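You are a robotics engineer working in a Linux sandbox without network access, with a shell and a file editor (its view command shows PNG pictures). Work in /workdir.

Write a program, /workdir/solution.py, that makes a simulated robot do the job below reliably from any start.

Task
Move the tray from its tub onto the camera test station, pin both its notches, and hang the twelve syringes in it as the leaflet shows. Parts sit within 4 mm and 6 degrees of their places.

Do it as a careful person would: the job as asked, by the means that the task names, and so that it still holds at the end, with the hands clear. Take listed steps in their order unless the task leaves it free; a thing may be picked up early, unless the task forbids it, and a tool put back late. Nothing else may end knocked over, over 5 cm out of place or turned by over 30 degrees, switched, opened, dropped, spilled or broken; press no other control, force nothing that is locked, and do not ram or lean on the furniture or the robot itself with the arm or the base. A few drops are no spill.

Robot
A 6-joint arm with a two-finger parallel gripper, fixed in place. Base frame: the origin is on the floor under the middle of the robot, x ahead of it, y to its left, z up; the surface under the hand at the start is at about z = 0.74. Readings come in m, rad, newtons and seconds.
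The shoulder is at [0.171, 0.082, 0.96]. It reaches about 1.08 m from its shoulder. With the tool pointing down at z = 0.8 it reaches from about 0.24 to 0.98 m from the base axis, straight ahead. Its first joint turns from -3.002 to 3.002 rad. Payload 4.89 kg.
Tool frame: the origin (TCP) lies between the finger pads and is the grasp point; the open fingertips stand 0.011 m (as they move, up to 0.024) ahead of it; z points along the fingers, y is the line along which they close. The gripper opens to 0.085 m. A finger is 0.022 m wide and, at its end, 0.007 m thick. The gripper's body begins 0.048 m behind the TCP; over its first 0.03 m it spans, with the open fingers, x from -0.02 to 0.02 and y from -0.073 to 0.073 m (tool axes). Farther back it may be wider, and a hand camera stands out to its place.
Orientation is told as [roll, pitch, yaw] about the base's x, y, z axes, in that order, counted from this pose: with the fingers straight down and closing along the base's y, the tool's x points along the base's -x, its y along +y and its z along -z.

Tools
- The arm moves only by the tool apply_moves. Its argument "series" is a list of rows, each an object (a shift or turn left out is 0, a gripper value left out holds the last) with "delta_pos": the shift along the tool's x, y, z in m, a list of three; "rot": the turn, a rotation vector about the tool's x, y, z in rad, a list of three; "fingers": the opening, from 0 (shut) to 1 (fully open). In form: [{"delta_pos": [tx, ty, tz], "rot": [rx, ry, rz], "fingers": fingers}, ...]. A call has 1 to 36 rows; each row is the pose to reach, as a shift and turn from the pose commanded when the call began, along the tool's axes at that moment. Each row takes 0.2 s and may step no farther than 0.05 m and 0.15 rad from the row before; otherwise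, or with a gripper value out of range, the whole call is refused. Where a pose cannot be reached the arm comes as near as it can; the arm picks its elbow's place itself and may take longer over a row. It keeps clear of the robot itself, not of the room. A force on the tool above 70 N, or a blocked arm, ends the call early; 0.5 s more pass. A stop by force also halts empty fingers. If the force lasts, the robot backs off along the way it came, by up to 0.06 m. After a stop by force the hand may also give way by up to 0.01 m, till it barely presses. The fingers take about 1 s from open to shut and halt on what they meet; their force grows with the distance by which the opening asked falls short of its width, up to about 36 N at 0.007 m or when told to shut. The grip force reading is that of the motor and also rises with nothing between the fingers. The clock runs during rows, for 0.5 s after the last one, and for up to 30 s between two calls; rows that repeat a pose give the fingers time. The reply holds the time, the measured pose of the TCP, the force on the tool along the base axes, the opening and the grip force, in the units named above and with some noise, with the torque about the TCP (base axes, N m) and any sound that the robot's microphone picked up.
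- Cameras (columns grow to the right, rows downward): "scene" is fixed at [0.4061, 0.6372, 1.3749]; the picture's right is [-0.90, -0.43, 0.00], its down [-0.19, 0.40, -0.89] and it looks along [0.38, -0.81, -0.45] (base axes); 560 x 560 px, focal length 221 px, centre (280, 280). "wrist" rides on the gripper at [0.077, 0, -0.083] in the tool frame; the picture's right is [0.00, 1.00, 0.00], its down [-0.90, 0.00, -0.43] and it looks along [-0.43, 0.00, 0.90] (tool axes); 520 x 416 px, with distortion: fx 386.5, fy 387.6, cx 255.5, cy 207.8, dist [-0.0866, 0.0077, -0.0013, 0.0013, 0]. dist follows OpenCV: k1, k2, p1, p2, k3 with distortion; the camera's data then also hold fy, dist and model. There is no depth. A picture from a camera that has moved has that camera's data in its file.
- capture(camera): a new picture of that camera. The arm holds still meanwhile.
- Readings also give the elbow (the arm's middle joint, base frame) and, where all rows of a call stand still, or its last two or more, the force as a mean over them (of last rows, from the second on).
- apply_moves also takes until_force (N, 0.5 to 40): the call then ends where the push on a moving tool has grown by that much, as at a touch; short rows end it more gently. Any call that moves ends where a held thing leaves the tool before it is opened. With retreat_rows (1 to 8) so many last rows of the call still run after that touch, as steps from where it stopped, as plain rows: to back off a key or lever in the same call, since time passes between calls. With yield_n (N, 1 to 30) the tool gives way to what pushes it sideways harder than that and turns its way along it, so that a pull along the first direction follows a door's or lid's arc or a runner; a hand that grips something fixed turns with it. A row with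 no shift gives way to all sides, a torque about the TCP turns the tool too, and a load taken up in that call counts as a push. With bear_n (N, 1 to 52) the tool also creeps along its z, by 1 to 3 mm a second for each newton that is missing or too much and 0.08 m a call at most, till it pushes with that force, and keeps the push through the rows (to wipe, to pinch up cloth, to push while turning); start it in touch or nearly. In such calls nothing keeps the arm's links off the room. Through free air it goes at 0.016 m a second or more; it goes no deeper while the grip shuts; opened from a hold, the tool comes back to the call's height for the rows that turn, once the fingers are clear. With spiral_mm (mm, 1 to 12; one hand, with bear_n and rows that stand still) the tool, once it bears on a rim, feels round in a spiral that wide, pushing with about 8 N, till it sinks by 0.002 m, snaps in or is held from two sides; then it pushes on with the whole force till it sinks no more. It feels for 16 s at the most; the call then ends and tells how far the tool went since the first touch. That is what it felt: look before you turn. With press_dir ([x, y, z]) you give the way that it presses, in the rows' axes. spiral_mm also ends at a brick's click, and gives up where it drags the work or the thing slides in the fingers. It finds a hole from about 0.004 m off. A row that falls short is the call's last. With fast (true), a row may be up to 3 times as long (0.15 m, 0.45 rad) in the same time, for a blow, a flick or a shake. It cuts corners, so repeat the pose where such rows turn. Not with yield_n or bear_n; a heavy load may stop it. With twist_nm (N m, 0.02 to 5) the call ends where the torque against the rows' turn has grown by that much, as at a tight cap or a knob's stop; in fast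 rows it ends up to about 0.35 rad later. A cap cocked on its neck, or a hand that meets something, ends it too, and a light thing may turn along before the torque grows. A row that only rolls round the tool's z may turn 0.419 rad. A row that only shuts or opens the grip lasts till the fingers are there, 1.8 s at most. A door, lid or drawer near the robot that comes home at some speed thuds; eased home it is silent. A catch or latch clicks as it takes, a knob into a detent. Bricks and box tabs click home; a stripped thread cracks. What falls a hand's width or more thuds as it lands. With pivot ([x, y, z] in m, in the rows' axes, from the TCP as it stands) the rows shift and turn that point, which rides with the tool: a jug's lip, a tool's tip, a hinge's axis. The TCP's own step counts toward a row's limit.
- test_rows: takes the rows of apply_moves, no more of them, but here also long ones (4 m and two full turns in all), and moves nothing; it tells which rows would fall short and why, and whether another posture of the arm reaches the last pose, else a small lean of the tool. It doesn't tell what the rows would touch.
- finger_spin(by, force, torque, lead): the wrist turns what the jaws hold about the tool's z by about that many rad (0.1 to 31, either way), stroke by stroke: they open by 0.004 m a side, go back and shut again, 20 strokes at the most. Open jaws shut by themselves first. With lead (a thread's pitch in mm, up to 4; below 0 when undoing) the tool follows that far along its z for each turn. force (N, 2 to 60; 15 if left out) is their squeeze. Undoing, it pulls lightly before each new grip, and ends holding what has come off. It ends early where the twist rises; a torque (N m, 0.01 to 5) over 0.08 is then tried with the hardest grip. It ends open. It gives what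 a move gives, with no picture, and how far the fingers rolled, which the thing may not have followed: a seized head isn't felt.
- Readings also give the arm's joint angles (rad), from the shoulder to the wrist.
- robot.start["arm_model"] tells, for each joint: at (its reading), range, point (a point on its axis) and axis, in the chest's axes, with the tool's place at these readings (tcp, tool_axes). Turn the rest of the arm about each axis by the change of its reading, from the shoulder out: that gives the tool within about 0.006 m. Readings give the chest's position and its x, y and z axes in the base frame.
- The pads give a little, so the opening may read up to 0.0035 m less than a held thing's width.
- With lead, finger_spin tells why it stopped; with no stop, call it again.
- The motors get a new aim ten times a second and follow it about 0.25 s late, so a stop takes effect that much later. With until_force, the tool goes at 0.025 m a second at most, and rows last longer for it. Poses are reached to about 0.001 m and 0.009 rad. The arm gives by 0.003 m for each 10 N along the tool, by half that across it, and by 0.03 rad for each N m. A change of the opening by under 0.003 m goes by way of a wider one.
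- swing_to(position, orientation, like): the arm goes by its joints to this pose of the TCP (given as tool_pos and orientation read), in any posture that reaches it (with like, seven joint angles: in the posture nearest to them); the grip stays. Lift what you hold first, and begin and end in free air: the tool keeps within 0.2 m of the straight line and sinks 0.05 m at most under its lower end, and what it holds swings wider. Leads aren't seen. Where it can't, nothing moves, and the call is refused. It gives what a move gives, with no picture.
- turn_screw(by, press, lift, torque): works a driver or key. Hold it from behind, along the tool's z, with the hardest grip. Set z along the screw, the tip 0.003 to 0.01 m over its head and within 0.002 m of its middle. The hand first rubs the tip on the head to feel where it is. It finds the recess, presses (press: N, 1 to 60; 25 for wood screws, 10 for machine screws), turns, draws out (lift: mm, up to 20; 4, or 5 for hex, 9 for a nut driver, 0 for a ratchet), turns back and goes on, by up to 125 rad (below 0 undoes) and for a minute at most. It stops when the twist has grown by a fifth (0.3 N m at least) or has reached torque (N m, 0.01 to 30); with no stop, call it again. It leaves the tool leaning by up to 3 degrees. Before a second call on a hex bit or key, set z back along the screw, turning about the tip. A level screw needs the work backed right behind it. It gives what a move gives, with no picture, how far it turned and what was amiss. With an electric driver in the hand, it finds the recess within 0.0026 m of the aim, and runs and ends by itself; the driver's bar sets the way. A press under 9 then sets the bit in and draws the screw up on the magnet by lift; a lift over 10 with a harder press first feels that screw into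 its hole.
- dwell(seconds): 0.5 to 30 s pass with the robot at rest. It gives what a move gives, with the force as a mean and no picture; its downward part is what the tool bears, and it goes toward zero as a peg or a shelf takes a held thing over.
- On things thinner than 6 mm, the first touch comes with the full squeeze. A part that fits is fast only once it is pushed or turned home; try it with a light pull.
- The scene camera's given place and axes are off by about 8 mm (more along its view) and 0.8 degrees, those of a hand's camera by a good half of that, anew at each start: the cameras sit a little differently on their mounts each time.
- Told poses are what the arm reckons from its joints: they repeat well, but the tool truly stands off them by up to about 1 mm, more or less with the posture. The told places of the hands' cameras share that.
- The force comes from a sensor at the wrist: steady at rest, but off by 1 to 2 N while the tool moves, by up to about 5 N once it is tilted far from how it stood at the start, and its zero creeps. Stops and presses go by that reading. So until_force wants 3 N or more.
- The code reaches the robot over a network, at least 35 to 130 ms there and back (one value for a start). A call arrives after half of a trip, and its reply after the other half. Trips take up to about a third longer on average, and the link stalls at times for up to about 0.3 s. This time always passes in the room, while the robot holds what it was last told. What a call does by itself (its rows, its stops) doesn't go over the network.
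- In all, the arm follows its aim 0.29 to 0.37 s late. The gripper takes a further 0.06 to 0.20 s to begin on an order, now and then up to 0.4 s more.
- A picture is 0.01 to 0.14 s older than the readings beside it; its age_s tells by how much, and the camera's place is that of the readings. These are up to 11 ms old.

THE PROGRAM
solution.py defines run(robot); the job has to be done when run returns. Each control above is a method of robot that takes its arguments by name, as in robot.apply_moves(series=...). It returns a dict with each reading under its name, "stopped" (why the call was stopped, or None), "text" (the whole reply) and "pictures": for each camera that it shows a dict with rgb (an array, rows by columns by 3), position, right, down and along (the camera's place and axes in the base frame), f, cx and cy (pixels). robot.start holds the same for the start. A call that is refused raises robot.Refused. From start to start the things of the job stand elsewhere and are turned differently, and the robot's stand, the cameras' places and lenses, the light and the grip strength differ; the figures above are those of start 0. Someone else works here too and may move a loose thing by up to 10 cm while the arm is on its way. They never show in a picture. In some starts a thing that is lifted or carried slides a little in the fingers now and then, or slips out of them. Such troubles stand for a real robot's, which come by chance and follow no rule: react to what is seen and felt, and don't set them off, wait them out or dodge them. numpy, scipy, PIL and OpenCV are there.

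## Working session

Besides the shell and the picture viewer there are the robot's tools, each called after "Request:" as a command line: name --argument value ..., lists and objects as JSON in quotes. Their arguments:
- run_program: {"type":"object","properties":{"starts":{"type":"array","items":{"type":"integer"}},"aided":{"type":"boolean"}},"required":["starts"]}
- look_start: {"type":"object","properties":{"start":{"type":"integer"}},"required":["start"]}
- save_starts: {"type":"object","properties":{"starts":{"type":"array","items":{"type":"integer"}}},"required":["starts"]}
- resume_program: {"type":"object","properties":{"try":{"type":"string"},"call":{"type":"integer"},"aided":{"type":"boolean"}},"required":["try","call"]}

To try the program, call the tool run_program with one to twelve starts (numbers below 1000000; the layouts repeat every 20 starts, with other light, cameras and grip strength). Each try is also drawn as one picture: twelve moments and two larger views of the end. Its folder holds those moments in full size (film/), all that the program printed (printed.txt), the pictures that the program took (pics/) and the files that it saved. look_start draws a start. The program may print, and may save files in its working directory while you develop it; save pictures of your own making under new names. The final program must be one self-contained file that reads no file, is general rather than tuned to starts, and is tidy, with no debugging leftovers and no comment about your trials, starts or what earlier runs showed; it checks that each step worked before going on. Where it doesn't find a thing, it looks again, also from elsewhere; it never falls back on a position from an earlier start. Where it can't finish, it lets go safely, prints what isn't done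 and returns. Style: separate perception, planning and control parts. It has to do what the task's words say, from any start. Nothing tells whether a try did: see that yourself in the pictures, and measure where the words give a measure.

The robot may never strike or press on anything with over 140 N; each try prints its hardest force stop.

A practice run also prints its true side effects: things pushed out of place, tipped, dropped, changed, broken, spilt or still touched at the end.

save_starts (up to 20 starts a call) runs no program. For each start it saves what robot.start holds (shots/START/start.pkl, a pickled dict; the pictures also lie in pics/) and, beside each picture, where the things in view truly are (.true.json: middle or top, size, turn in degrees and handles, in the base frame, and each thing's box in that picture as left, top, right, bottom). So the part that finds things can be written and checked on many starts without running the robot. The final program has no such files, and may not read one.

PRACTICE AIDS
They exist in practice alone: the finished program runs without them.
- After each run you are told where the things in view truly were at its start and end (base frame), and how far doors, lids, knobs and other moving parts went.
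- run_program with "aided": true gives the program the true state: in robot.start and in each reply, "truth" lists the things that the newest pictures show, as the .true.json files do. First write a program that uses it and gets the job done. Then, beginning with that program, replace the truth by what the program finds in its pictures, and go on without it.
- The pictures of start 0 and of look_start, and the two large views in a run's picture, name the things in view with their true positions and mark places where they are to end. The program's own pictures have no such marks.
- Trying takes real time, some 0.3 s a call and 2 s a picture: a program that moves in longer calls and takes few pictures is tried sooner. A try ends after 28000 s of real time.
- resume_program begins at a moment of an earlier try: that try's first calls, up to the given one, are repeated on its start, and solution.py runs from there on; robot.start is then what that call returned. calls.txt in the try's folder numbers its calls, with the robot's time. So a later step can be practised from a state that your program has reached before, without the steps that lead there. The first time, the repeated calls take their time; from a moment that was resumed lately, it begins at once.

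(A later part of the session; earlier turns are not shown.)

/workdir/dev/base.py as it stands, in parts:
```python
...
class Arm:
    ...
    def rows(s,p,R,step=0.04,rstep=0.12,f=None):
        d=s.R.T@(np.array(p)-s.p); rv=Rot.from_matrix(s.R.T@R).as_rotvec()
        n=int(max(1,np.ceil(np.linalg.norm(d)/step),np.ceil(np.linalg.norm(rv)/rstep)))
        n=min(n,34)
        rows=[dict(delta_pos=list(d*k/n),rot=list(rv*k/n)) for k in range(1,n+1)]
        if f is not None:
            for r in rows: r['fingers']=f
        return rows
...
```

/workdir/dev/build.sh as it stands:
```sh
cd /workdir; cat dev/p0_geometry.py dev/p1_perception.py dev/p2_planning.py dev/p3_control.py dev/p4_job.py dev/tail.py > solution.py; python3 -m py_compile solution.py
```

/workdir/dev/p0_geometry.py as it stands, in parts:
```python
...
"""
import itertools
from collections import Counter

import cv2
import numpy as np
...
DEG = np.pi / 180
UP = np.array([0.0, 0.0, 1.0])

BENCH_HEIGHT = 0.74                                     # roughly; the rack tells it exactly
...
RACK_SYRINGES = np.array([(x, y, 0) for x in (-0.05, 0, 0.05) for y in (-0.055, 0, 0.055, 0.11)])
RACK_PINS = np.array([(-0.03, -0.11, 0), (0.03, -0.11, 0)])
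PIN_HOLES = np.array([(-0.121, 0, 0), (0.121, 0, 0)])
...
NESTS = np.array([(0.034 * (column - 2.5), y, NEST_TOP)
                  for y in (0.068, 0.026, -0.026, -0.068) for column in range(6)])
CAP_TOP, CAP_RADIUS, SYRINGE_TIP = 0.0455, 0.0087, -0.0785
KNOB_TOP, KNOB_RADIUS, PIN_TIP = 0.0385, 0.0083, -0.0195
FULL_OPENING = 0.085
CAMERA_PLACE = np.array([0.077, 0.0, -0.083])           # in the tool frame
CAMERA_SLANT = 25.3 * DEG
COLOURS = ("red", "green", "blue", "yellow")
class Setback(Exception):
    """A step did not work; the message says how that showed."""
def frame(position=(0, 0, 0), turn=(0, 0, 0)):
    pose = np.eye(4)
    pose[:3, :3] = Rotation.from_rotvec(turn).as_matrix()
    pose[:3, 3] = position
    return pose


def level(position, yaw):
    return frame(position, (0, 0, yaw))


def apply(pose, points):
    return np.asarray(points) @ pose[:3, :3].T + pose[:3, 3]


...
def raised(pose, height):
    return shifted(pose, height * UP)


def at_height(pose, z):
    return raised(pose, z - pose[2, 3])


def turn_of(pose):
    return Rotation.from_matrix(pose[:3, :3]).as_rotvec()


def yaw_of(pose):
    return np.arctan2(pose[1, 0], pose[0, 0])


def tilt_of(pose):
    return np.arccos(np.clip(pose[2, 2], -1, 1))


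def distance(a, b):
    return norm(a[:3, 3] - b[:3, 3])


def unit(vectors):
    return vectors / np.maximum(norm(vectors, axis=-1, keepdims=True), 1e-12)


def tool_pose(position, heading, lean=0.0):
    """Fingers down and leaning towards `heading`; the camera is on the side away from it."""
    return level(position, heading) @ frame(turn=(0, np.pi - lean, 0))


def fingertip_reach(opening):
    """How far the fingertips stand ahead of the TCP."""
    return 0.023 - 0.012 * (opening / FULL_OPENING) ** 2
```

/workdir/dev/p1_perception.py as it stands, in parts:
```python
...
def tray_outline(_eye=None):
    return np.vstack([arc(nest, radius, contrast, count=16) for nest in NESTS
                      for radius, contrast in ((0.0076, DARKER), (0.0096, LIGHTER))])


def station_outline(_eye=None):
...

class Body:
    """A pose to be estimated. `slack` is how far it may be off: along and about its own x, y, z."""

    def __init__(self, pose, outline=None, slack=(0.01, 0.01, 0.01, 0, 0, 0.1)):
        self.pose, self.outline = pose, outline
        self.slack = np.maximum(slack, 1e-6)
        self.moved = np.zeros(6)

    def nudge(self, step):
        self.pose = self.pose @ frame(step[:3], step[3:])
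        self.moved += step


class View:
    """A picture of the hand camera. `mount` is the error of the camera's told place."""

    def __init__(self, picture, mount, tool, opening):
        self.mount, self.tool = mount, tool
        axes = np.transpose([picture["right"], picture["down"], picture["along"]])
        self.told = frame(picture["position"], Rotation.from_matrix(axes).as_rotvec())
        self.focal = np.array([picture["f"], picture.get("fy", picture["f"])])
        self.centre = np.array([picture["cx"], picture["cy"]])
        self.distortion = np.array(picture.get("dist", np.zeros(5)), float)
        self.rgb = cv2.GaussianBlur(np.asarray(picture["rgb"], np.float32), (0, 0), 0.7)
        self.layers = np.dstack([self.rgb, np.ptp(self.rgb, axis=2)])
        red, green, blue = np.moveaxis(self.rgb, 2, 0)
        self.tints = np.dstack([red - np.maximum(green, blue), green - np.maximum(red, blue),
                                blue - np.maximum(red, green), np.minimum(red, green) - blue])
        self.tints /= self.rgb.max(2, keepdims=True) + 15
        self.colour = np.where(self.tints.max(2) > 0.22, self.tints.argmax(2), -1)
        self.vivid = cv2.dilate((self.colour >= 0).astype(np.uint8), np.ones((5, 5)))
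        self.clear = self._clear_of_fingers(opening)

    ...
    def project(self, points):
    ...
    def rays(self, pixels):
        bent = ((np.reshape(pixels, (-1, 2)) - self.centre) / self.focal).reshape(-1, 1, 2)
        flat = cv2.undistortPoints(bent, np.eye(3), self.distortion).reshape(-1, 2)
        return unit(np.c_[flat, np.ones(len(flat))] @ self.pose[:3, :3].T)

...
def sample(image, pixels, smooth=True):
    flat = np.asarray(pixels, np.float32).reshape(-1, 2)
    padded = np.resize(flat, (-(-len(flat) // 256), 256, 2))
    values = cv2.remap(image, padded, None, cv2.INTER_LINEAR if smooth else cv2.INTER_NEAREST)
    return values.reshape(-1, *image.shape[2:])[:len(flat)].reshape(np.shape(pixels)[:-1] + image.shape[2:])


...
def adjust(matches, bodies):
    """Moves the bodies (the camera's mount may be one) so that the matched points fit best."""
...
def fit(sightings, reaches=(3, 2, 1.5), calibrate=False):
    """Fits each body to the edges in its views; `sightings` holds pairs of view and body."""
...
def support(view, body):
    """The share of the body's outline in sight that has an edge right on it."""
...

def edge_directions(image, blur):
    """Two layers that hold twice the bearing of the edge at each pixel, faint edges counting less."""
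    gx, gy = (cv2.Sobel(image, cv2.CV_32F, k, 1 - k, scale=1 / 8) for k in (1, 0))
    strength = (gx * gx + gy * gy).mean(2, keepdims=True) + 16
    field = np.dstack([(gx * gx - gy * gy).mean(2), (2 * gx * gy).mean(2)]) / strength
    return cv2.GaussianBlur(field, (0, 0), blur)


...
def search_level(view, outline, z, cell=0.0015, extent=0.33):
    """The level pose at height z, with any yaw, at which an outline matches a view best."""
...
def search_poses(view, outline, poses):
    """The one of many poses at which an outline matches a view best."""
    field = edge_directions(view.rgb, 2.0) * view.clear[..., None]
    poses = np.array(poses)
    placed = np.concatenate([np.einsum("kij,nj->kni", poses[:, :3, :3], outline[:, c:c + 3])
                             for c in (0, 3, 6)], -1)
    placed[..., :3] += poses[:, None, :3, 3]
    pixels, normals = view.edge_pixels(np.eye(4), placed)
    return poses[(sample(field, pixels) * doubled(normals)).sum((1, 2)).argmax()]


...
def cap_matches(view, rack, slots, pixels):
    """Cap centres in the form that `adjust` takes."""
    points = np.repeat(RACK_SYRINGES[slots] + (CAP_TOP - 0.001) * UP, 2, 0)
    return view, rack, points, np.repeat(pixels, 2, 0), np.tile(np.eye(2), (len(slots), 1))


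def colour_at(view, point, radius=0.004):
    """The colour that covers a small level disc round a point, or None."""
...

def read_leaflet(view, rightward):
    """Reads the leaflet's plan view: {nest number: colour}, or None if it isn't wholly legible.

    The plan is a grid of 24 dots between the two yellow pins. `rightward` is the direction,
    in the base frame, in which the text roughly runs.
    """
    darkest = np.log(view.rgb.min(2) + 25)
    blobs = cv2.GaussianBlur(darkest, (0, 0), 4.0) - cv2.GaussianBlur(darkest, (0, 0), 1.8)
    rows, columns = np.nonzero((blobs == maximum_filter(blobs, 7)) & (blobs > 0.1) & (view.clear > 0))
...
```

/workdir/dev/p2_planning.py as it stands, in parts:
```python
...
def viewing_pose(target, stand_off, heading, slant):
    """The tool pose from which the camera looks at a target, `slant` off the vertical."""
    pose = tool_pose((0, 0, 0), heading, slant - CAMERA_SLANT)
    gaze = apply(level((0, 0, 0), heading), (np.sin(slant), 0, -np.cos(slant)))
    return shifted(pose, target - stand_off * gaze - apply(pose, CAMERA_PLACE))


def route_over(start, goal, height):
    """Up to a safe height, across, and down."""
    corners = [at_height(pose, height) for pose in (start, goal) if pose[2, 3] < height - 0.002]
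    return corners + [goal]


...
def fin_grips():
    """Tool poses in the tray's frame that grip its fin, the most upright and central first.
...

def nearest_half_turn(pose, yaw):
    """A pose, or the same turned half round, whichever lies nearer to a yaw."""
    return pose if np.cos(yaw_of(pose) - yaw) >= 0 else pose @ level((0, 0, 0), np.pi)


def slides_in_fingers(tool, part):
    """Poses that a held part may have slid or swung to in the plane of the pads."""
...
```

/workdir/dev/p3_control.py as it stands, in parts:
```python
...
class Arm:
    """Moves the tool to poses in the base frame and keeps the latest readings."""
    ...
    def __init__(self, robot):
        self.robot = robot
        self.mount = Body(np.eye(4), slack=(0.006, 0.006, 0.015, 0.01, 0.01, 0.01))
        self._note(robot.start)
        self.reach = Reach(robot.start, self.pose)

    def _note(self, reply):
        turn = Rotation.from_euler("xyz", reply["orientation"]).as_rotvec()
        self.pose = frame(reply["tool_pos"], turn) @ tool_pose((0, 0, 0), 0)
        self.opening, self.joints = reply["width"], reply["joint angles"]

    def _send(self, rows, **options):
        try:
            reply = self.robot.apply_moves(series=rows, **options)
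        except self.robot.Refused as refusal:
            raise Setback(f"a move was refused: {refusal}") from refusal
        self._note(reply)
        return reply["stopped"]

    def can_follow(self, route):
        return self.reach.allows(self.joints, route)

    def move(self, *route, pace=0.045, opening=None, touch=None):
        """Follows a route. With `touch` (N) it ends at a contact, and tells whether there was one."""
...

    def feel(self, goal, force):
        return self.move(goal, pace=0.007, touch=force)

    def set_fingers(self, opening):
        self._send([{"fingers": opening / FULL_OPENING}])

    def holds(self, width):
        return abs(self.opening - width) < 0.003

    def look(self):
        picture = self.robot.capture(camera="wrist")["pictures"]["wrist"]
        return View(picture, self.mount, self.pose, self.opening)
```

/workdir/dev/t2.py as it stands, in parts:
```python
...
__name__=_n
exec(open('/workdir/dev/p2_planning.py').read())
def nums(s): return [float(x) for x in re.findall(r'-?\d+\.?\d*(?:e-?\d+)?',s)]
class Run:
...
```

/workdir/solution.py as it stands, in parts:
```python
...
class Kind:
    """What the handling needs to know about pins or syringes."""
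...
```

```bash
cd /workdir; python3 --version; python3 - <<'E'
s=open('dev/p0_geometry.py').read()
s=s.replace("import itertools\nfrom collections import Counter\n","import itertools\nfrom collections import Counter, namedtuple\nfrom contextlib import suppress\n")
s=s.replace('''BENCH_HEIGHT = 0.74                                     # roughly; the rack tells it exactly
RACK_TOP, STATION_TOP, TUB_LEDGE = 0.0915, 0.084, 0.065  # over the bench''','''BENCH_HEIGHT = 0.74                                       # roughly; the rack tells it exactly
RACK_TOP, STATION_TOP, TUB_LEDGE = 0.0915, 0.084, 0.065   # over the bench''')
s=s.replace('''NEST_TOP, FIN_TOP, FIN_WIDTH = 0.0195, 0.040, 0.008     # the heights are over the tray's underside''','''NEST_TOP, FIN_WIDTH = 0.0195, 0.008                       # the height is over the tray's underside''')
s=s.replace('''CAMERA_PLACE = np.array([0.077, 0.0, -0.083])           # in the tool frame''','''CAMERA_PLACE = np.array([0.077, 0.0, -0.083])             # in the tool frame''')
s=s.replace('''def tool_pose(position''','''def nearest_half_turn(pose, yaw):
    """A pose, or the same turned half round, whichever lies nearer to a yaw."""
    return pose if np.cos(yaw_of(pose) - yaw) >= 0 else pose @ level((0, 0, 0), np.pi)


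def tool_pose(position''')
open('dev/p0_geometry.py','w').write(s)

s=open('dev/p1_perception.py').read()
s=s.replace('''class Body:
''','''Kind = namedtuple("Kind", "name top tip width grip_height standing_outline held_outline")
PIN = Kind("pin", KNOB_TOP, PIN_TIP, 2 * KNOB_RADIUS, 0.033, standing_pin_outline, held_pin_outline)
SYRINGE = Kind("syringe", CAP_TOP, SYRINGE_TIP, 2 * CAP_RADIUS, 0.034,
               standing_syringe_outline, held_syringe_outline)


class Body:
''')
s=s.replace('''class View:
''','''def camera_mount():
    """The error of the hand camera's told place, before it is calibrated."""
    return Body(np.eye(4), slack=(0.006, 0.006, 0.015, 0.01, 0.01, 0.01))


class View:
''')
s=s.replace('''    """A picture of the hand camera. `mount` is the error of the camera's told place."""''','''    """A picture of the hand camera, with its geometry and its colours sorted."""''')
s=s.replace('''        self.tints = np.dstack([red - np.maximum(green, blue), green - np.maximum(red, blue),
                                blue - np.maximum(red, green), np.minimum(red, green) - blue])
        self.tints /= self.rgb.max(2, keepdims=True) + 15
        self.colour = np.where(self.tints.max(2) > 0.22, self.tints.argmax(2), -1)''','''        tints = np.dstack([red - np.maximum(green, blue), green - np.maximum(red, blue),
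                           blue - np.maximum(red, green), np.minimum(red, green) - blue])
        self.colour = np.where(tints.max(2) > 0.22 * (self.rgb.max(2) + 15), tints.argmax(2), -1)''')
s=s.replace('''def edge_directions(image''','''def refine(view, outline, pose, slack, reaches=(5, 3, 2)):
    """The pose near a given one at which an outline fits a view best, and its support there."""
    body = Body(pose, outline, slack)
    fit([(view, body)], reaches)
    return body.pose, support(view, body)


def edge_directions(image''')
i=s.index('def read_leaflet')
s=s[:i]+'''def standing_part(view, kind, seat):
    """The pose and colour of the part that stands in a seat; the colour is None if none shows."""
    pose, share = refine(view, kind.standing_outline, seat, (0.003, 0.003, 0.0005, 0.01, 0.01, 0))
    return pose, colour_at(view, apply(pose, (kind.top - 0.001) * UP)) if share > 0.5 else None


def slides_in_fingers(tool, pose):
    """Poses that a held thing may have slid or swung to in the plane of the pads."""
    pad = tool @ frame((0, 0, 0.005))
    turned = [pad @ frame((x, 0, 0), (0, swing * DEG, 0)) @ inv(pad) @ pose
              for x in np.arange(-0.006, 0.0061, 0.0015) for swing in range(-20, 21, 2)]
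    return [frame(-drop * UP) for drop in np.arange(-0.003, 0.034, 0.0015)] @ np.array(turned)[:, None]


def held_pose(view, outline, expected):
    """The pose of the thing in the fingers, which may have slid, or None if it doesn't show."""
    pose, share = refine(view, outline, expected, (0.001, 0.001, 0.001, 0.003, 0.003, 0.003), (4, 3, 2))
    if share < 0.75:
        shape = outline(apply(inv(expected), view.pose[:3, 3]))
        guess = search_poses(view, shape[::1 + len(shape) // 200], slides_in_fingers(view.tool, expected))
        slid = refine(view, outline, guess, (0.003, 0.001, 0.003, 0.02, 0.04, 0.02))
        pose, share = slid if slid[1] > share else (pose, share)
    trace('held', (inv(expected) @ pose)[:3, 3] * 1000, turn_of(inv(expected) @ pose) / DEG, share, pose[:3, 3])
    return pose if share > 0.45 else None


def find_tray(view, heights):
    """The tray's pose if the view shows it at about one of these heights, or None."""
    guess, score = max((search_level(view, tray_outline(), z) for z in heights), key=lambda found: found[1])
    pose, share = refine(view, tray_outline, guess, (0.01, 0.01, 0.01, 0.05, 0.05, 0.1), (3, 2, 1.5))
    trace('tray', score, pose[:3, 3], yaw_of(pose) / DEG, tilt_of(pose) / DEG, share)
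    return pose if score > 0.2 and share > 0.45 else None


def match_nest_grid(dots, left, right):
    """The pixels of the 24 nests in a drawing with its pins at `left` and `right`, or None."""
    grid = NESTS[:, :2] / norm(PIN_HOLES[1] - PIN_HOLES[0])
    across, span = right - left, norm(right - left)
    guesses = np.array([(left + right) / 2 + grid @ [across, shear * across + squash * across[::-1] * (1, -1)]
                        for shear in np.arange(-0.6, 0.61, 0.075) for squash in np.arange(0.55, 1.3, 0.06)])
    gaps = norm(guesses[:, :, None] - dots, axis=3)
    places = guesses[np.minimum(gaps.min(2), 0.06 * span).sum(1).argmin()]
    for tolerance in (0.06 * span, 0.04 * span, 1.2 + 0.008 * span):
        gaps = norm(places[:, None] - dots, axis=2)
        close = gaps.min(1) < tolerance
        mapping = cv2.findHomography(grid[close], dots[gaps.argmin(1)[close]])[0] if close.sum() > 15 else None
        if mapping is None:
            return None
        places = cv2.perspectiveTransform(grid[None], mapping)[0]
    return places if close.all() else None


def read_leaflet(view, rightward):
    """Reads the leaflet's plan view: {nest number: colour}, or None if it isn't wholly legible.

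    The plan is a grid of 24 dots between the two yellow pins. `rightward` is the direction,
    in the base frame, in which the text roughly runs.
    """
    darkest = np.log(view.rgb.min(2) + 25)
    blobs = cv2.GaussianBlur(darkest, (0, 0), 4.0) - cv2.GaussianBlur(darkest, (0, 0), 1.8)
    dots = np.argwhere((blobs == maximum_filter(blobs, 7)) & (blobs > 0.1) & (view.clear > 0))[:, ::-1] * 1.0
    yellow = (view.colour == COLOURS.index("yellow")).astype(np.uint8)
    _, _, stats, centres = cv2.connectedComponentsWithStats(yellow)
    pins = centres[(stats[:, cv2.CC_STAT_AREA] > 8) & (stats[:, cv2.CC_STAT_AREA] < 400)]
    for left, right in itertools.permutations(pins if len(dots) >= len(NESTS) else [], 2):
        runs_right = unit(np.diff(view.rays([left, right]), axis=0))[0] @ rightward > 0.5
        places = match_nest_grid(dots, left, right) if runs_right and 45 < norm(right - left) < 260 else None
        if places is None:
            continue
        paper = np.median(sample(view.rgb, (places[::2] + places[1::2]) / 2), 0)
        inks = sample(cv2.GaussianBlur(view.rgb, (0, 0), 0.8), places) / paper
        strength = (inks.max(1) - np.median(inks, 1)) / (inks.max(1) + 0.1)
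        filled = np.flatnonzero(strength > 0.2).tolist()
        if len(filled) == len(RACK_SYRINGES) == (strength > 0.1).sum():
            return {nest: COLOURS[inks[nest].argmax()] for nest in filled}
    return None
'''
s=s.replace("    poses = np.array(poses)\n","    poses = np.reshape(poses, (-1, 4, 4))\n")
open('dev/p1_perception.py','w').write(s)

s=open('dev/p2_planning.py').read()
s=s[:s.index('def nearest_half_turn')]+'''def part_grips(kind):
    """Tool poses in the frame of a pin or syringe that grip its head, the most upright first."""
    return [tool_pose((0, 0, kind.grip_height), 0, lean * DEG) for lean in (0, 10, 15, 20, 25)]


class Seat:
    """A hole in the rack, station or tray: the colour of the part in it, and the one that belongs there."""

    def __init__(self, kind, holder, place, name="the rack", wanted=None):
        self.kind, self.holder, self.place, self.name, self.wanted = kind, holder, place, name, wanted
        self.colour = None

    @property
    def is_lacking(self):
        return self.wanted not in (None, self.colour)

    def pose(self, heading):
        return level(apply(self.holder.pose, self.place), heading)


def next_transfer(seats):
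    """The source and target of the next part to be moved, in the seats' order; None when all is in place."""
    target = next((seat for seat in seats if seat.is_lacking), None)
    if target is None:
        return None
    if target.colour:
        return target, next(seat for seat in seats if seat.kind is target.kind and not seat.colour)
    for source in seats:
        if source.colour == target.wanted != source.wanted:
            return source, target
    raise Setback(f"no {target.wanted} {target.kind.name} stands ready")


'''
open('dev/p2_planning.py','w').write(s)

s=open('dev/p3_control.py').read()
s=s.replace("        self.mount = Body(np.eye(4), slack=(0.006, 0.006, 0.015, 0.01, 0.01, 0.01))\n","        self.mount = camera_mount()\n        self.is_shut = False\n")
s=s.replace('''        self._note(reply)
        return reply["stopped"]''','''        self._note(reply)
        self.is_shut = rows[0]["fingers"] == 0 if "fingers" in rows[0] else self.is_shut
        return reply["stopped"]''')
s=s.replace('''    def feel(self, goal, force):
        return self.move(goal, pace=0.007, touch=force)
''','''    def feel(self, goal):
        """Goes gently towards a goal, and tells whether it touched something on the way."""
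        return self.move(goal, pace=0.007, touch=5)
''')
s=s.replace('''    def holds(self, width):
        return abs(self.opening - width) < 0.003
''','''    def grasp(self, width):
        self.set_fingers(0)
        if abs(self.opening - width) > 0.003:
            raise Setback("the fingers didn't shut on the right thing")

    def release(self):
        self.set_fingers(min(self.opening + 0.013, FULL_OPENING))

    @property
    def is_holding(self):
        return self.is_shut and self.opening > 0.004
''')
open('dev/p3_control.py','w').write(s)
E
cat > dev/p4_job.py <<'E'
# ======================================================================================
# The job
# ======================================================================================

def trace(*a): pass


class Workplace:
    """Finds the things of the job with the hand camera, and keeps what is known of them."""

    def __init__(self, arm):
        self.arm, self.bench = arm, BENCH_HEIGHT
        self.rack = self.station = self.tray = None
        self.sightings, self.pattern, self.seats = [], {}, []

    @property
    def skyline(self):
        """The top of the tallest thing on rack or station."""
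        return self.bench + STATION_TOP + NEST_TOP + CAP_TOP

    @property
    def heading(self):
        """The direction from the bench's front to its back."""
        return yaw_of((self.station or self.rack).pose) + np.pi / 2

    def route_to(self, goal):
        """A way for the empty hand."""
        return route_over(self.arm.pose, goal, self.skyline + 0.04)

    def looks(self, requests):
        """Views for (target, stand-off, heading, slant in degrees), taken one by one as they are needed.

        Where the wanted pose is out of reach, the camera looks at the target more slantwise.
        """
        for target, stand_off, heading, slant in requests:
            choices = [(heading, slant + extra) for extra in (0, 10, 20)]
            choices += [(np.arctan2(target[1], target[0]), degrees) for degrees in (20, 30, 40, 50, 58)]
            routes = (self.route_to(viewing_pose(target, stand_off, a, b * DEG)) for a, b in choices)
            route = next(filter(self.arm.can_follow, routes), None)
            if route:
                self.arm.move(*route, opening=FULL_OPENING)
                yield self.arm.look()

    def survey(self):
        self.find_rack()
        self.find_station()
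        self.find_leaflet()

    def find_rack(self):
        sweep = [(apply(level((0, 0, 0), a * DEG), (r, 0, self.bench + RACK_TOP)), 0.45, a * DEG, 25)
                 for r in (0.62, 0.85) for a in (-35, -10, 15, -60, 40, 65, -85)]
        for view in itertools.chain([self.arm.look()], self.looks(sweep)):
            found = find_rack(view, self.bench)
            if found and self.calibrate_on_rack(found[0]):
                self.bench = self.rack.pose[2, 3] - RACK_TOP
                return
        raise Setback("the rack is nowhere to be seen")

    def calibrate_on_rack(self, rough):
        """Fits the rack and the camera's mount to views from several sides; tells whether they agree."""
        self.rack, self.arm.mount = Body(rough, rack_outline, (0.03, 0.03, 0.01, 0, 0, 0.1)), camera_mount()
        middle = apply(rough, (0, 0.01, 0.02))
        views = list(self.looks((middle, stand_off, self.heading + turn * DEG, slant) for stand_off, turn, slant
                                in ((0.33, 0, 0), (0.31, -80, 22), (0.34, 0, 42), (0.31, 80, 22))))
        found = [(view, find_rack(view, self.bench)) for view in views]
        matches = [cap_matches(view, self.rack, *result[1:]) for view, result in found if result]
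        if len(matches) < 2:
            return False
        adjust(matches, [self.rack, self.arm.mount])
        self.sightings = [(view, self.rack) for view in views]
        fit(self.sightings, calibrate=True)
        trace('calibrated', self.arm.mount.moved, self.rack.pose[:3, 3], yaw_of(self.rack.pose) / DEG, [support(*s) for s in self.sightings], len(matches))
        return min(support(*sighting) for sighting in self.sightings) > 0.6

    def find_station(self):
        for view in self.looks((apply(self.rack.pose, (x, 0, 0)), 0.4, self.heading, 15)
                               for x in (-0.25, -0.5, 0.25, -0.75, 0.5)):
            pose, score = search_level(view, station_outline(), self.bench + STATION_TOP)
            if score < 0.3:
                continue
            station = Body(nearest_half_turn(pose, yaw_of(self.rack.pose)), station_outline,
                           (0.01, 0.01, 0.003, 0, 0, 0.1))
            closer = [(close, station) for close in self.looks([(pose[:3, 3], 0.32, self.heading, 10)])]
            fit([(view, station)] + closer)
            trace('station', score, station.pose[:3, 3], yaw_of(station.pose) / DEG, [support(*s) for s in closer])
            if closer and support(*closer[0]) > 0.6:
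                self.station = station
                self.sightings += [(view, station)] + closer
                fit(self.sightings, (2, 1.5), calibrate=True)
                trace('calibrated', self.arm.mount.moved, self.station.pose[:3, 3], yaw_of(self.station.pose) / DEG)
                return
        raise Setback("the station is nowhere to be seen")

    def find_leaflet(self):
        for view in self.looks((apply(self.station.pose, (x, y, -0.03)), stand_off, self.heading, slant)
                               for y, stand_off, slant in ((0.27, 0.38, 32), (0.3, 0.3, 45), (0.4, 0.42, 45))
                               for x in (0.1, 0.26, -0.08, 0.42, -0.26, -0.44)):
            self.pattern = read_leaflet(view, self.station.pose[:3, 0])
            trace('leaflet', self.pattern)
            if self.pattern:
                return
        raise Setback("no leaflet could be read")

    def find_tray(self):
        """Looks for the tray, first where it was last, till a view has it in its middle."""
        heights = [self.bench + TUB_LEDGE]
        spots = [apply(self.station.pose, (x, y, 0)) for x, y in
                 ((-0.33, 0), (-0.55, 0), (-0.4, 0.2), (0, 0), (0.5, 0), (-0.8, 0))]
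        if self.tray:
            heights += [self.bench + STATION_TOP, self.bench]
            spots.insert(0, at_height(self.tray.pose, self.bench + TUB_LEDGE)[:3, 3])
        for view in self.looks((spot, 0.42, self.heading, 15) for spot in spots):
            for _ in range(3):
                pose = find_tray(view, heights)
                if pose is None:
                    break
                if norm(view.project(pose[:3, 3]) - view.centre) < 60:
                    self.tray = Body(pose, tray_outline, (0.01, 0.01, 0.01, 0.05, 0.05, 0.1))
                    return
                view = next(self.looks([(pose[:3, 3], 0.38, self.heading, 15)]), view)
        raise Setback("the tray is nowhere to be seen")

    def confirm_tray(self):
        """Makes sure, from where the hand is, that the tray hasn't been moved."""
        pose, share = refine(self.arm.look(), tray_outline, self.tray.pose, (0.003,) * 3 + (0.02, 0.02, 0.05))
        trace('confirm', (inv(self.tray.pose) @ pose)[:3, 3] * 1000, share)
        if share < 0.55 or distance(pose, self.tray.pose) > 0.004:
            raise Setback("the tray isn't where it was")
        self.tray.pose = pose

    def check_tray_seated(self):
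        """Makes sure that the tray lies flat on the station, its notches round the holes."""
        middle = apply(self.station.pose, NEST_TOP * UP)
        views = list(self.looks([(middle, 0.28, self.heading + 60 * DEG, 25), (middle, 0.27, self.heading, 10)]))
        pose = find_tray(views[-1], [self.station.pose[2, 3]]) if views else None
        if pose is None:
            raise Setback("the tray doesn't show on the station")
        self.tray = Body(nearest_half_turn(pose, yaw_of(self.station.pose)), tray_outline, self.tray.slack)
        fit(self.sightings + [(view, self.tray) for view in views], (2, 1.5), calibrate=True)
        misfit = apply(inv(self.station.pose) @ self.tray.pose, PIN_HOLES) - PIN_HOLES
        trace('seated', misfit.ravel() * 1000, tilt_of(self.tray.pose) / DEG, self.arm.mount.moved)
        if np.abs(misfit).max() > 0.0017 or tilt_of(self.tray.pose) > DEG:
            raise Setback("the tray doesn't lie true on the station")

    def list_seats(self):
        self.seats = [Seat(PIN, self.rack, slot) for slot in RACK_PINS]
        self.seats += [Seat(SYRINGE, self.rack, slot) for slot in RACK_SYRINGES]
        self.seats += [Seat(PIN, self.station, hole, f"the {side} notch", "yellow")
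                       for hole, side in zip(PIN_HOLES, ("left", "right"))]
        self.seats += [Seat(SYRINGE, self.tray, nest, f"row {k // 6 + 1}, nest {k % 6 + 1}", self.pattern.get(k))
                       for k, nest in enumerate(NESTS)]

    def follow(self, view, holder):
        """Brings a holder's place up to date from a view."""
        pose, share = refine(view, holder.outline, holder.pose, (0.002, 0.002, 0.001, 0, 0, 0.005))
        trace('local', (inv(holder.pose) @ pose)[:3, 3] * 1000, share)
        if share > 0.35:
            holder.pose = pose

    def take_stock(self):
        """Sees what stands in each seat, from more sides as long as a part is missing."""
        for seat in self.seats:
            seat.colour = None
        for turn, slant in ((0, 3), (50, 20), (-50, 20), (0, 28)):
            for holder in (self.rack, self.tray):
                for view in self.looks([(apply(holder.pose, 0.03 * UP), 0.33, self.heading + turn * DEG, slant)]):
                    self.follow(view, self.tray)
                    for seat in self.seats:
                        seat.colour = seat.colour or standing_part(view, seat.kind, seat.pose(0))[1]
            trace('stock', ''.join((seat.colour or '.')[0] for seat in self.seats))
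            if sum(bool(seat.colour) for seat in self.seats) == len(RACK_PINS) + len(RACK_SYRINGES):
                return


class Job:
    """The steps of the task. `grip` is the tool's pose in the frame of the thing that it holds."""

    AIMS = [(0, 0), (0, 0), (2, 0), (-2, 0), (0, 2), (0, -2), (4, 0), (-4, 0)]   # mm off a hole's middle

    def __init__(self, robot):
        self.arm = Arm(robot)
        self.place = Workplace(self.arm)
        self.grip = None

    def do(self):
        self.persist(self.place.survey, 2)
        self.persist(self.move_tray, 6)
        self.place.list_seats()
        self.persist(self.fill_seats, 6)

    def undone(self):
        if not self.place.seats:
            return ["the tray", "the pins", "the syringes"]
        return [f"the {seat.wanted} {seat.kind.name} in {seat.name}" for seat in self.place.seats if seat.is_lacking]

    def persist(self, step, tries):
        """Does a step; after a setback it lets go and begins the step anew."""
        for _ in range(tries - 1):
            try:
                return step()
            except Setback as setback:
                trace('SETBACK', setback)
                print(f"Trying again: {setback}")
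                self.let_go()
        return step()

    def let_go(self):
        """Sets down whatever the fingers hold, and draws the hand up clear."""
        arm = self.arm
        with suppress(Setback):
            if arm.is_holding:
                arm.feel(at_height(arm.pose, self.place.bench + 0.03))
                arm.release()
        with suppress(Setback):
            arm.move(at_height(arm.pose, max(arm.pose[2, 3], self.place.skyline + 0.05)), pace=0.02)

    def choose_grip(self, grips, start, goal, lift):
        """The first grip with which the arm can take a thing from one pose to another."""
        for grip in grips:
            above, over = (at_height(pose @ grip, lift + grip[2, 3]) for pose in (start, goal))
            if self.arm.can_follow(self.place.route_to(start @ grip) + [above, over, goal @ grip]):
                return grip
        raise Setback("the arm can't reach that far")

    def watch_grip(self, outline):
        """Sees how the held thing sits in the fingers now, and returns the view."""
        view = self.arm.look()
        pose = held_pose(view, outline, self.arm.pose @ inv(self.grip)) if self.arm.is_holding else None
        if pose is None:
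            raise Setback("the fingers have lost their hold")
        self.grip = inv(pose) @ self.arm.pose
        return view

    # ---- the tray

    def move_tray(self):
        place, arm = self.place, self.arm
        place.find_tray()
        goal = nearest_half_turn(place.station.pose, yaw_of(place.tray.pose))
        lift = goal[2, 3] + 0.047
        self.grip_fin(self.choose_grip(fin_grips(), place.tray.pose, goal, lift))
        for pose, pace in ((place.tray.pose, 0.012), (goal, 0.025)):
            place.tray.pose = pose
            arm.move(at_height(pose, lift) @ self.grip, pace=pace)
            self.watch_grip(tray_outline)
        self.lower_tray(raised(goal, 0.018))
        self.watch_grip(tray_outline)
        self.lower_tray(raised(goal, -0.004))
        trace('set down', (inv(goal) @ arm.pose @ inv(self.grip))[:3, 3] * 1000)
        arm.release()
        place.check_tray_seated()

    def grip_fin(self, grip):
        place, arm = self.place, self.arm
        arm.move(*place.route_to(raised(place.tray.pose @ grip, 0.06)), opening=0.022)
        place.confirm_tray()
        arm.move(raised(place.tray.pose @ grip, 0.035))
        if arm.feel(place.tray.pose @ grip):
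            raise Setback("the fingers met something on their way to the fin")
        place.confirm_tray()
        arm.grasp(FIN_WIDTH)
        self.grip = inv(place.tray.pose) @ arm.pose

    def lower_tray(self, goal):
        self.arm.move(at_height(goal @ self.grip, self.arm.pose[2, 3]))
        self.arm.feel(goal @ self.grip)

    # ---- pins and syringes

    def fill_seats(self):
        place = self.place
        place.take_stock()
        for source, target in iter(lambda: next_transfer(place.seats), None):
            trace(source.kind.name.upper(), target.name, source.colour)
            self.transfer(source, target)
        place.take_stock()
        if self.undone():
            raise Setback("a part isn't in its place")

    def transfer(self, source, target):
        """Moves a part; one that won't go into its target is put back."""
        colour = source.colour
        self.pick(source, target)
        source.colour = None
        try:
            self.deliver(target, colour)
        except Setback as setback:
            trace('SETBACK in delivery', setback)
            if self.arm.is_holding:
                self.deliver(source, colour)
            raise

    def lift_for(self, kind):
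        """The height at which a part clears the others, even if it slides down to the fingertips."""
        slide = kind.top - kind.grip_height + fingertip_reach(kind.width)
        return self.place.skyline + 0.005 + slide - kind.tip

    def see_standing(self, seat, colour):
        pose, seen = standing_part(self.arm.look(), seat.kind, seat.pose(self.place.heading))
        trace('standing', (inv(seat.pose(self.place.heading)) @ pose)[:3, 3] * 1000, turn_of(inv(seat.pose(self.place.heading)) @ pose) * 1000, 1.0, seen)
        if seen != colour:
            raise Setback(f"no {colour} {seat.kind.name} shows in {seat.name}")
        return pose

    def pick(self, source, target):
        arm, kind, heading = self.arm, source.kind, self.place.heading
        grip = self.choose_grip(part_grips(kind), source.pose(heading), target.pose(heading), self.lift_for(kind))
        arm.move(*self.place.route_to(raised(source.pose(heading) @ grip, 0.06)), opening=0.032)
        head = apply(self.see_standing(source, source.colour), kind.grip_height * UP)
        part = level(head - kind.grip_height * UP, heading)
        arm.move(raised(part @ grip, 0.042))
        if arm.feel(part @ grip):
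            raise Setback(f"the fingers met something on their way to a {kind.name}")
        arm.grasp(kind.width)
        self.grip = inv(part) @ arm.pose

    def deliver(self, seat, colour):
        arm, kind, heading = self.arm, seat.kind, self.place.heading
        height = self.lift_for(kind) + kind.grip_height
        arm.move(at_height(arm.pose, height), pace=0.03)
        self.watch_grip(kind.held_outline)
        arm.move(at_height(seat.pose(heading) @ self.grip, height), pace=0.035)
        self.watch_grip(kind.held_outline)
        self.insert(seat)
        arm.release()
        arm.move(raised(seat.pose(heading) @ self.grip, 0.06))
        self.see_standing(seat, colour)
        seat.colour = colour

    def insert(self, seat):
        """Lowers the held part till it rests in a seat; where it stands on the rim, it aims anew."""
        arm, kind, heading = self.arm, seat.kind, self.place.heading
        hover = raised(seat.pose(heading), 0.008 - kind.tip)
        arm.move(at_height(hover @ self.grip, arm.pose[2, 3]))
        arm.feel(hover @ self.grip)
        for x, y in self.AIMS:
            self.place.follow(self.watch_grip(kind.held_outline), seat.holder)
            goal = seat.pose(heading) @ frame((x / 1000, y / 1000, 0))
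            arm.move(raised(goal, 0.005 - kind.tip) @ self.grip)
            arm.feel(raised(goal, -0.004) @ self.grip)
            trace('inserted', True, (inv(goal) @ arm.pose @ inv(self.grip))[:3, 3] * 1000)
            if (arm.pose @ inv(self.grip))[2, 3] < goal[2, 3] + 0.003:
                return
            arm.move(raised(goal, 0.008 - kind.tip) @ self.grip, pace=0.02)
        raise Setback(f"a {kind.name} won't go into {seat.name}")


def run(robot):
    job = Job(robot)
    try:
        job.do()
        print("Done: the tray is pinned on the station and holds the syringes as the leaflet shows.")
    except Setback as setback:
        job.let_go()
        print(f"Gave up: {setback}\nNot done: {'; '.join(job.undone()) or 'the last check'}")
E
sh dev/build.sh; python3 -c "import ast;ast.parse(open('solution.py').read())"; cat > /tmp/a.py <<'E'
__name__='x'; exec(open('/workdir/dev/t2.py').read())
def trace(*a): print(*a)
PAT=None
for d in sorted(glob.glob('/workdir/runs/00[789]_*')+glob.glob('/workdir/runs/010_*')):
    r=Run(d); out=[]
    for n in r.after:
        if any(t.startswith('leaflet') for t in r.after[n]):
            v=r.view(n); p=read_leaflet(v,-v.pose[:3,0]); PAT=PAT or p; out.append(p and p==PAT)
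    print(d[-7:],out,end=' ')
r=Run('/workdir/runs/010_start25'); v=r.view(128); t=time.time(); held_pose(v,held_syringe_outline,v.tool@inv(tool_pose((0,0,0.034),0))); print(time.time()-t)
E
python3 /tmp/a.py
```

```text
Python 3.13.15
start14 [True] _start0 [True] _start1 [True, None, True] _start2 [True] _start3 [True] _start4 [True] _start5 [True] _start6 [True] _start7 [True] start10 [True] start11 [True] start12 [True] start13 [True] start15 [True] start16 [True] start17 [True] start18 [True] start19 [True] start20 [True] _start8 [True] _start9 [True] _start2 [True] start21 [True, None, True, None, True, None, True, None, True] start22 [True] start23 [True] start24 [True] start25 [True] start26 [True] start27 [True] start28 [True] start29 [True] _start7 [True] _start9 [True] held [  2.4768   0.3094 -30.8329] [ 0.0831  0.2233 -0.0423] 0.9666666666666667 [ 0.4998 -0.4214  0.9712]
0.3926568031311035
```

```bash
cd /workdir && ls dev runs | head -80 && wc -l dev/p*.py dev/tail.py solution.py
```

```text
dev:
base.py
build.sh
col.py
fit1.py
fit2.py
fit3.py
fit4.py
geo.py
kin.py
mont.py
p0_geometry.py
p1_perception.py
p2_planning.py
p3_control.py
p4_job.py
p4_v1.py
summ.py
t1.py
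t2.py
tail.py
v1_solution.py

runs:
002_start1
003_start0
004_start16
005_start16
006_start14
007_start14
008_start0
008_start1
008_start2
008_start3
008_start4
008_start5
008_start6
008_start7
009_start10
009_start11
009_start12
009_start13
009_start15
009_start16
009_start17
009_start18
009_start19
009_start20
009_start8
009_start9
010_start2
010_start21
010_start22
010_start23
010_start24
010_start25
010_start26
010_start27
010_start28
010_start29
010_start7
010_start9
   107 dev/p0_geometry.py
   457 dev/p1_perception.py
   122 dev/p2_planning.py
    77 dev/p3_control.py
   355 dev/p4_job.py
   328 dev/p4_v1.py
    34 dev/tail.py
  1152 solution.py
  2632 total
```

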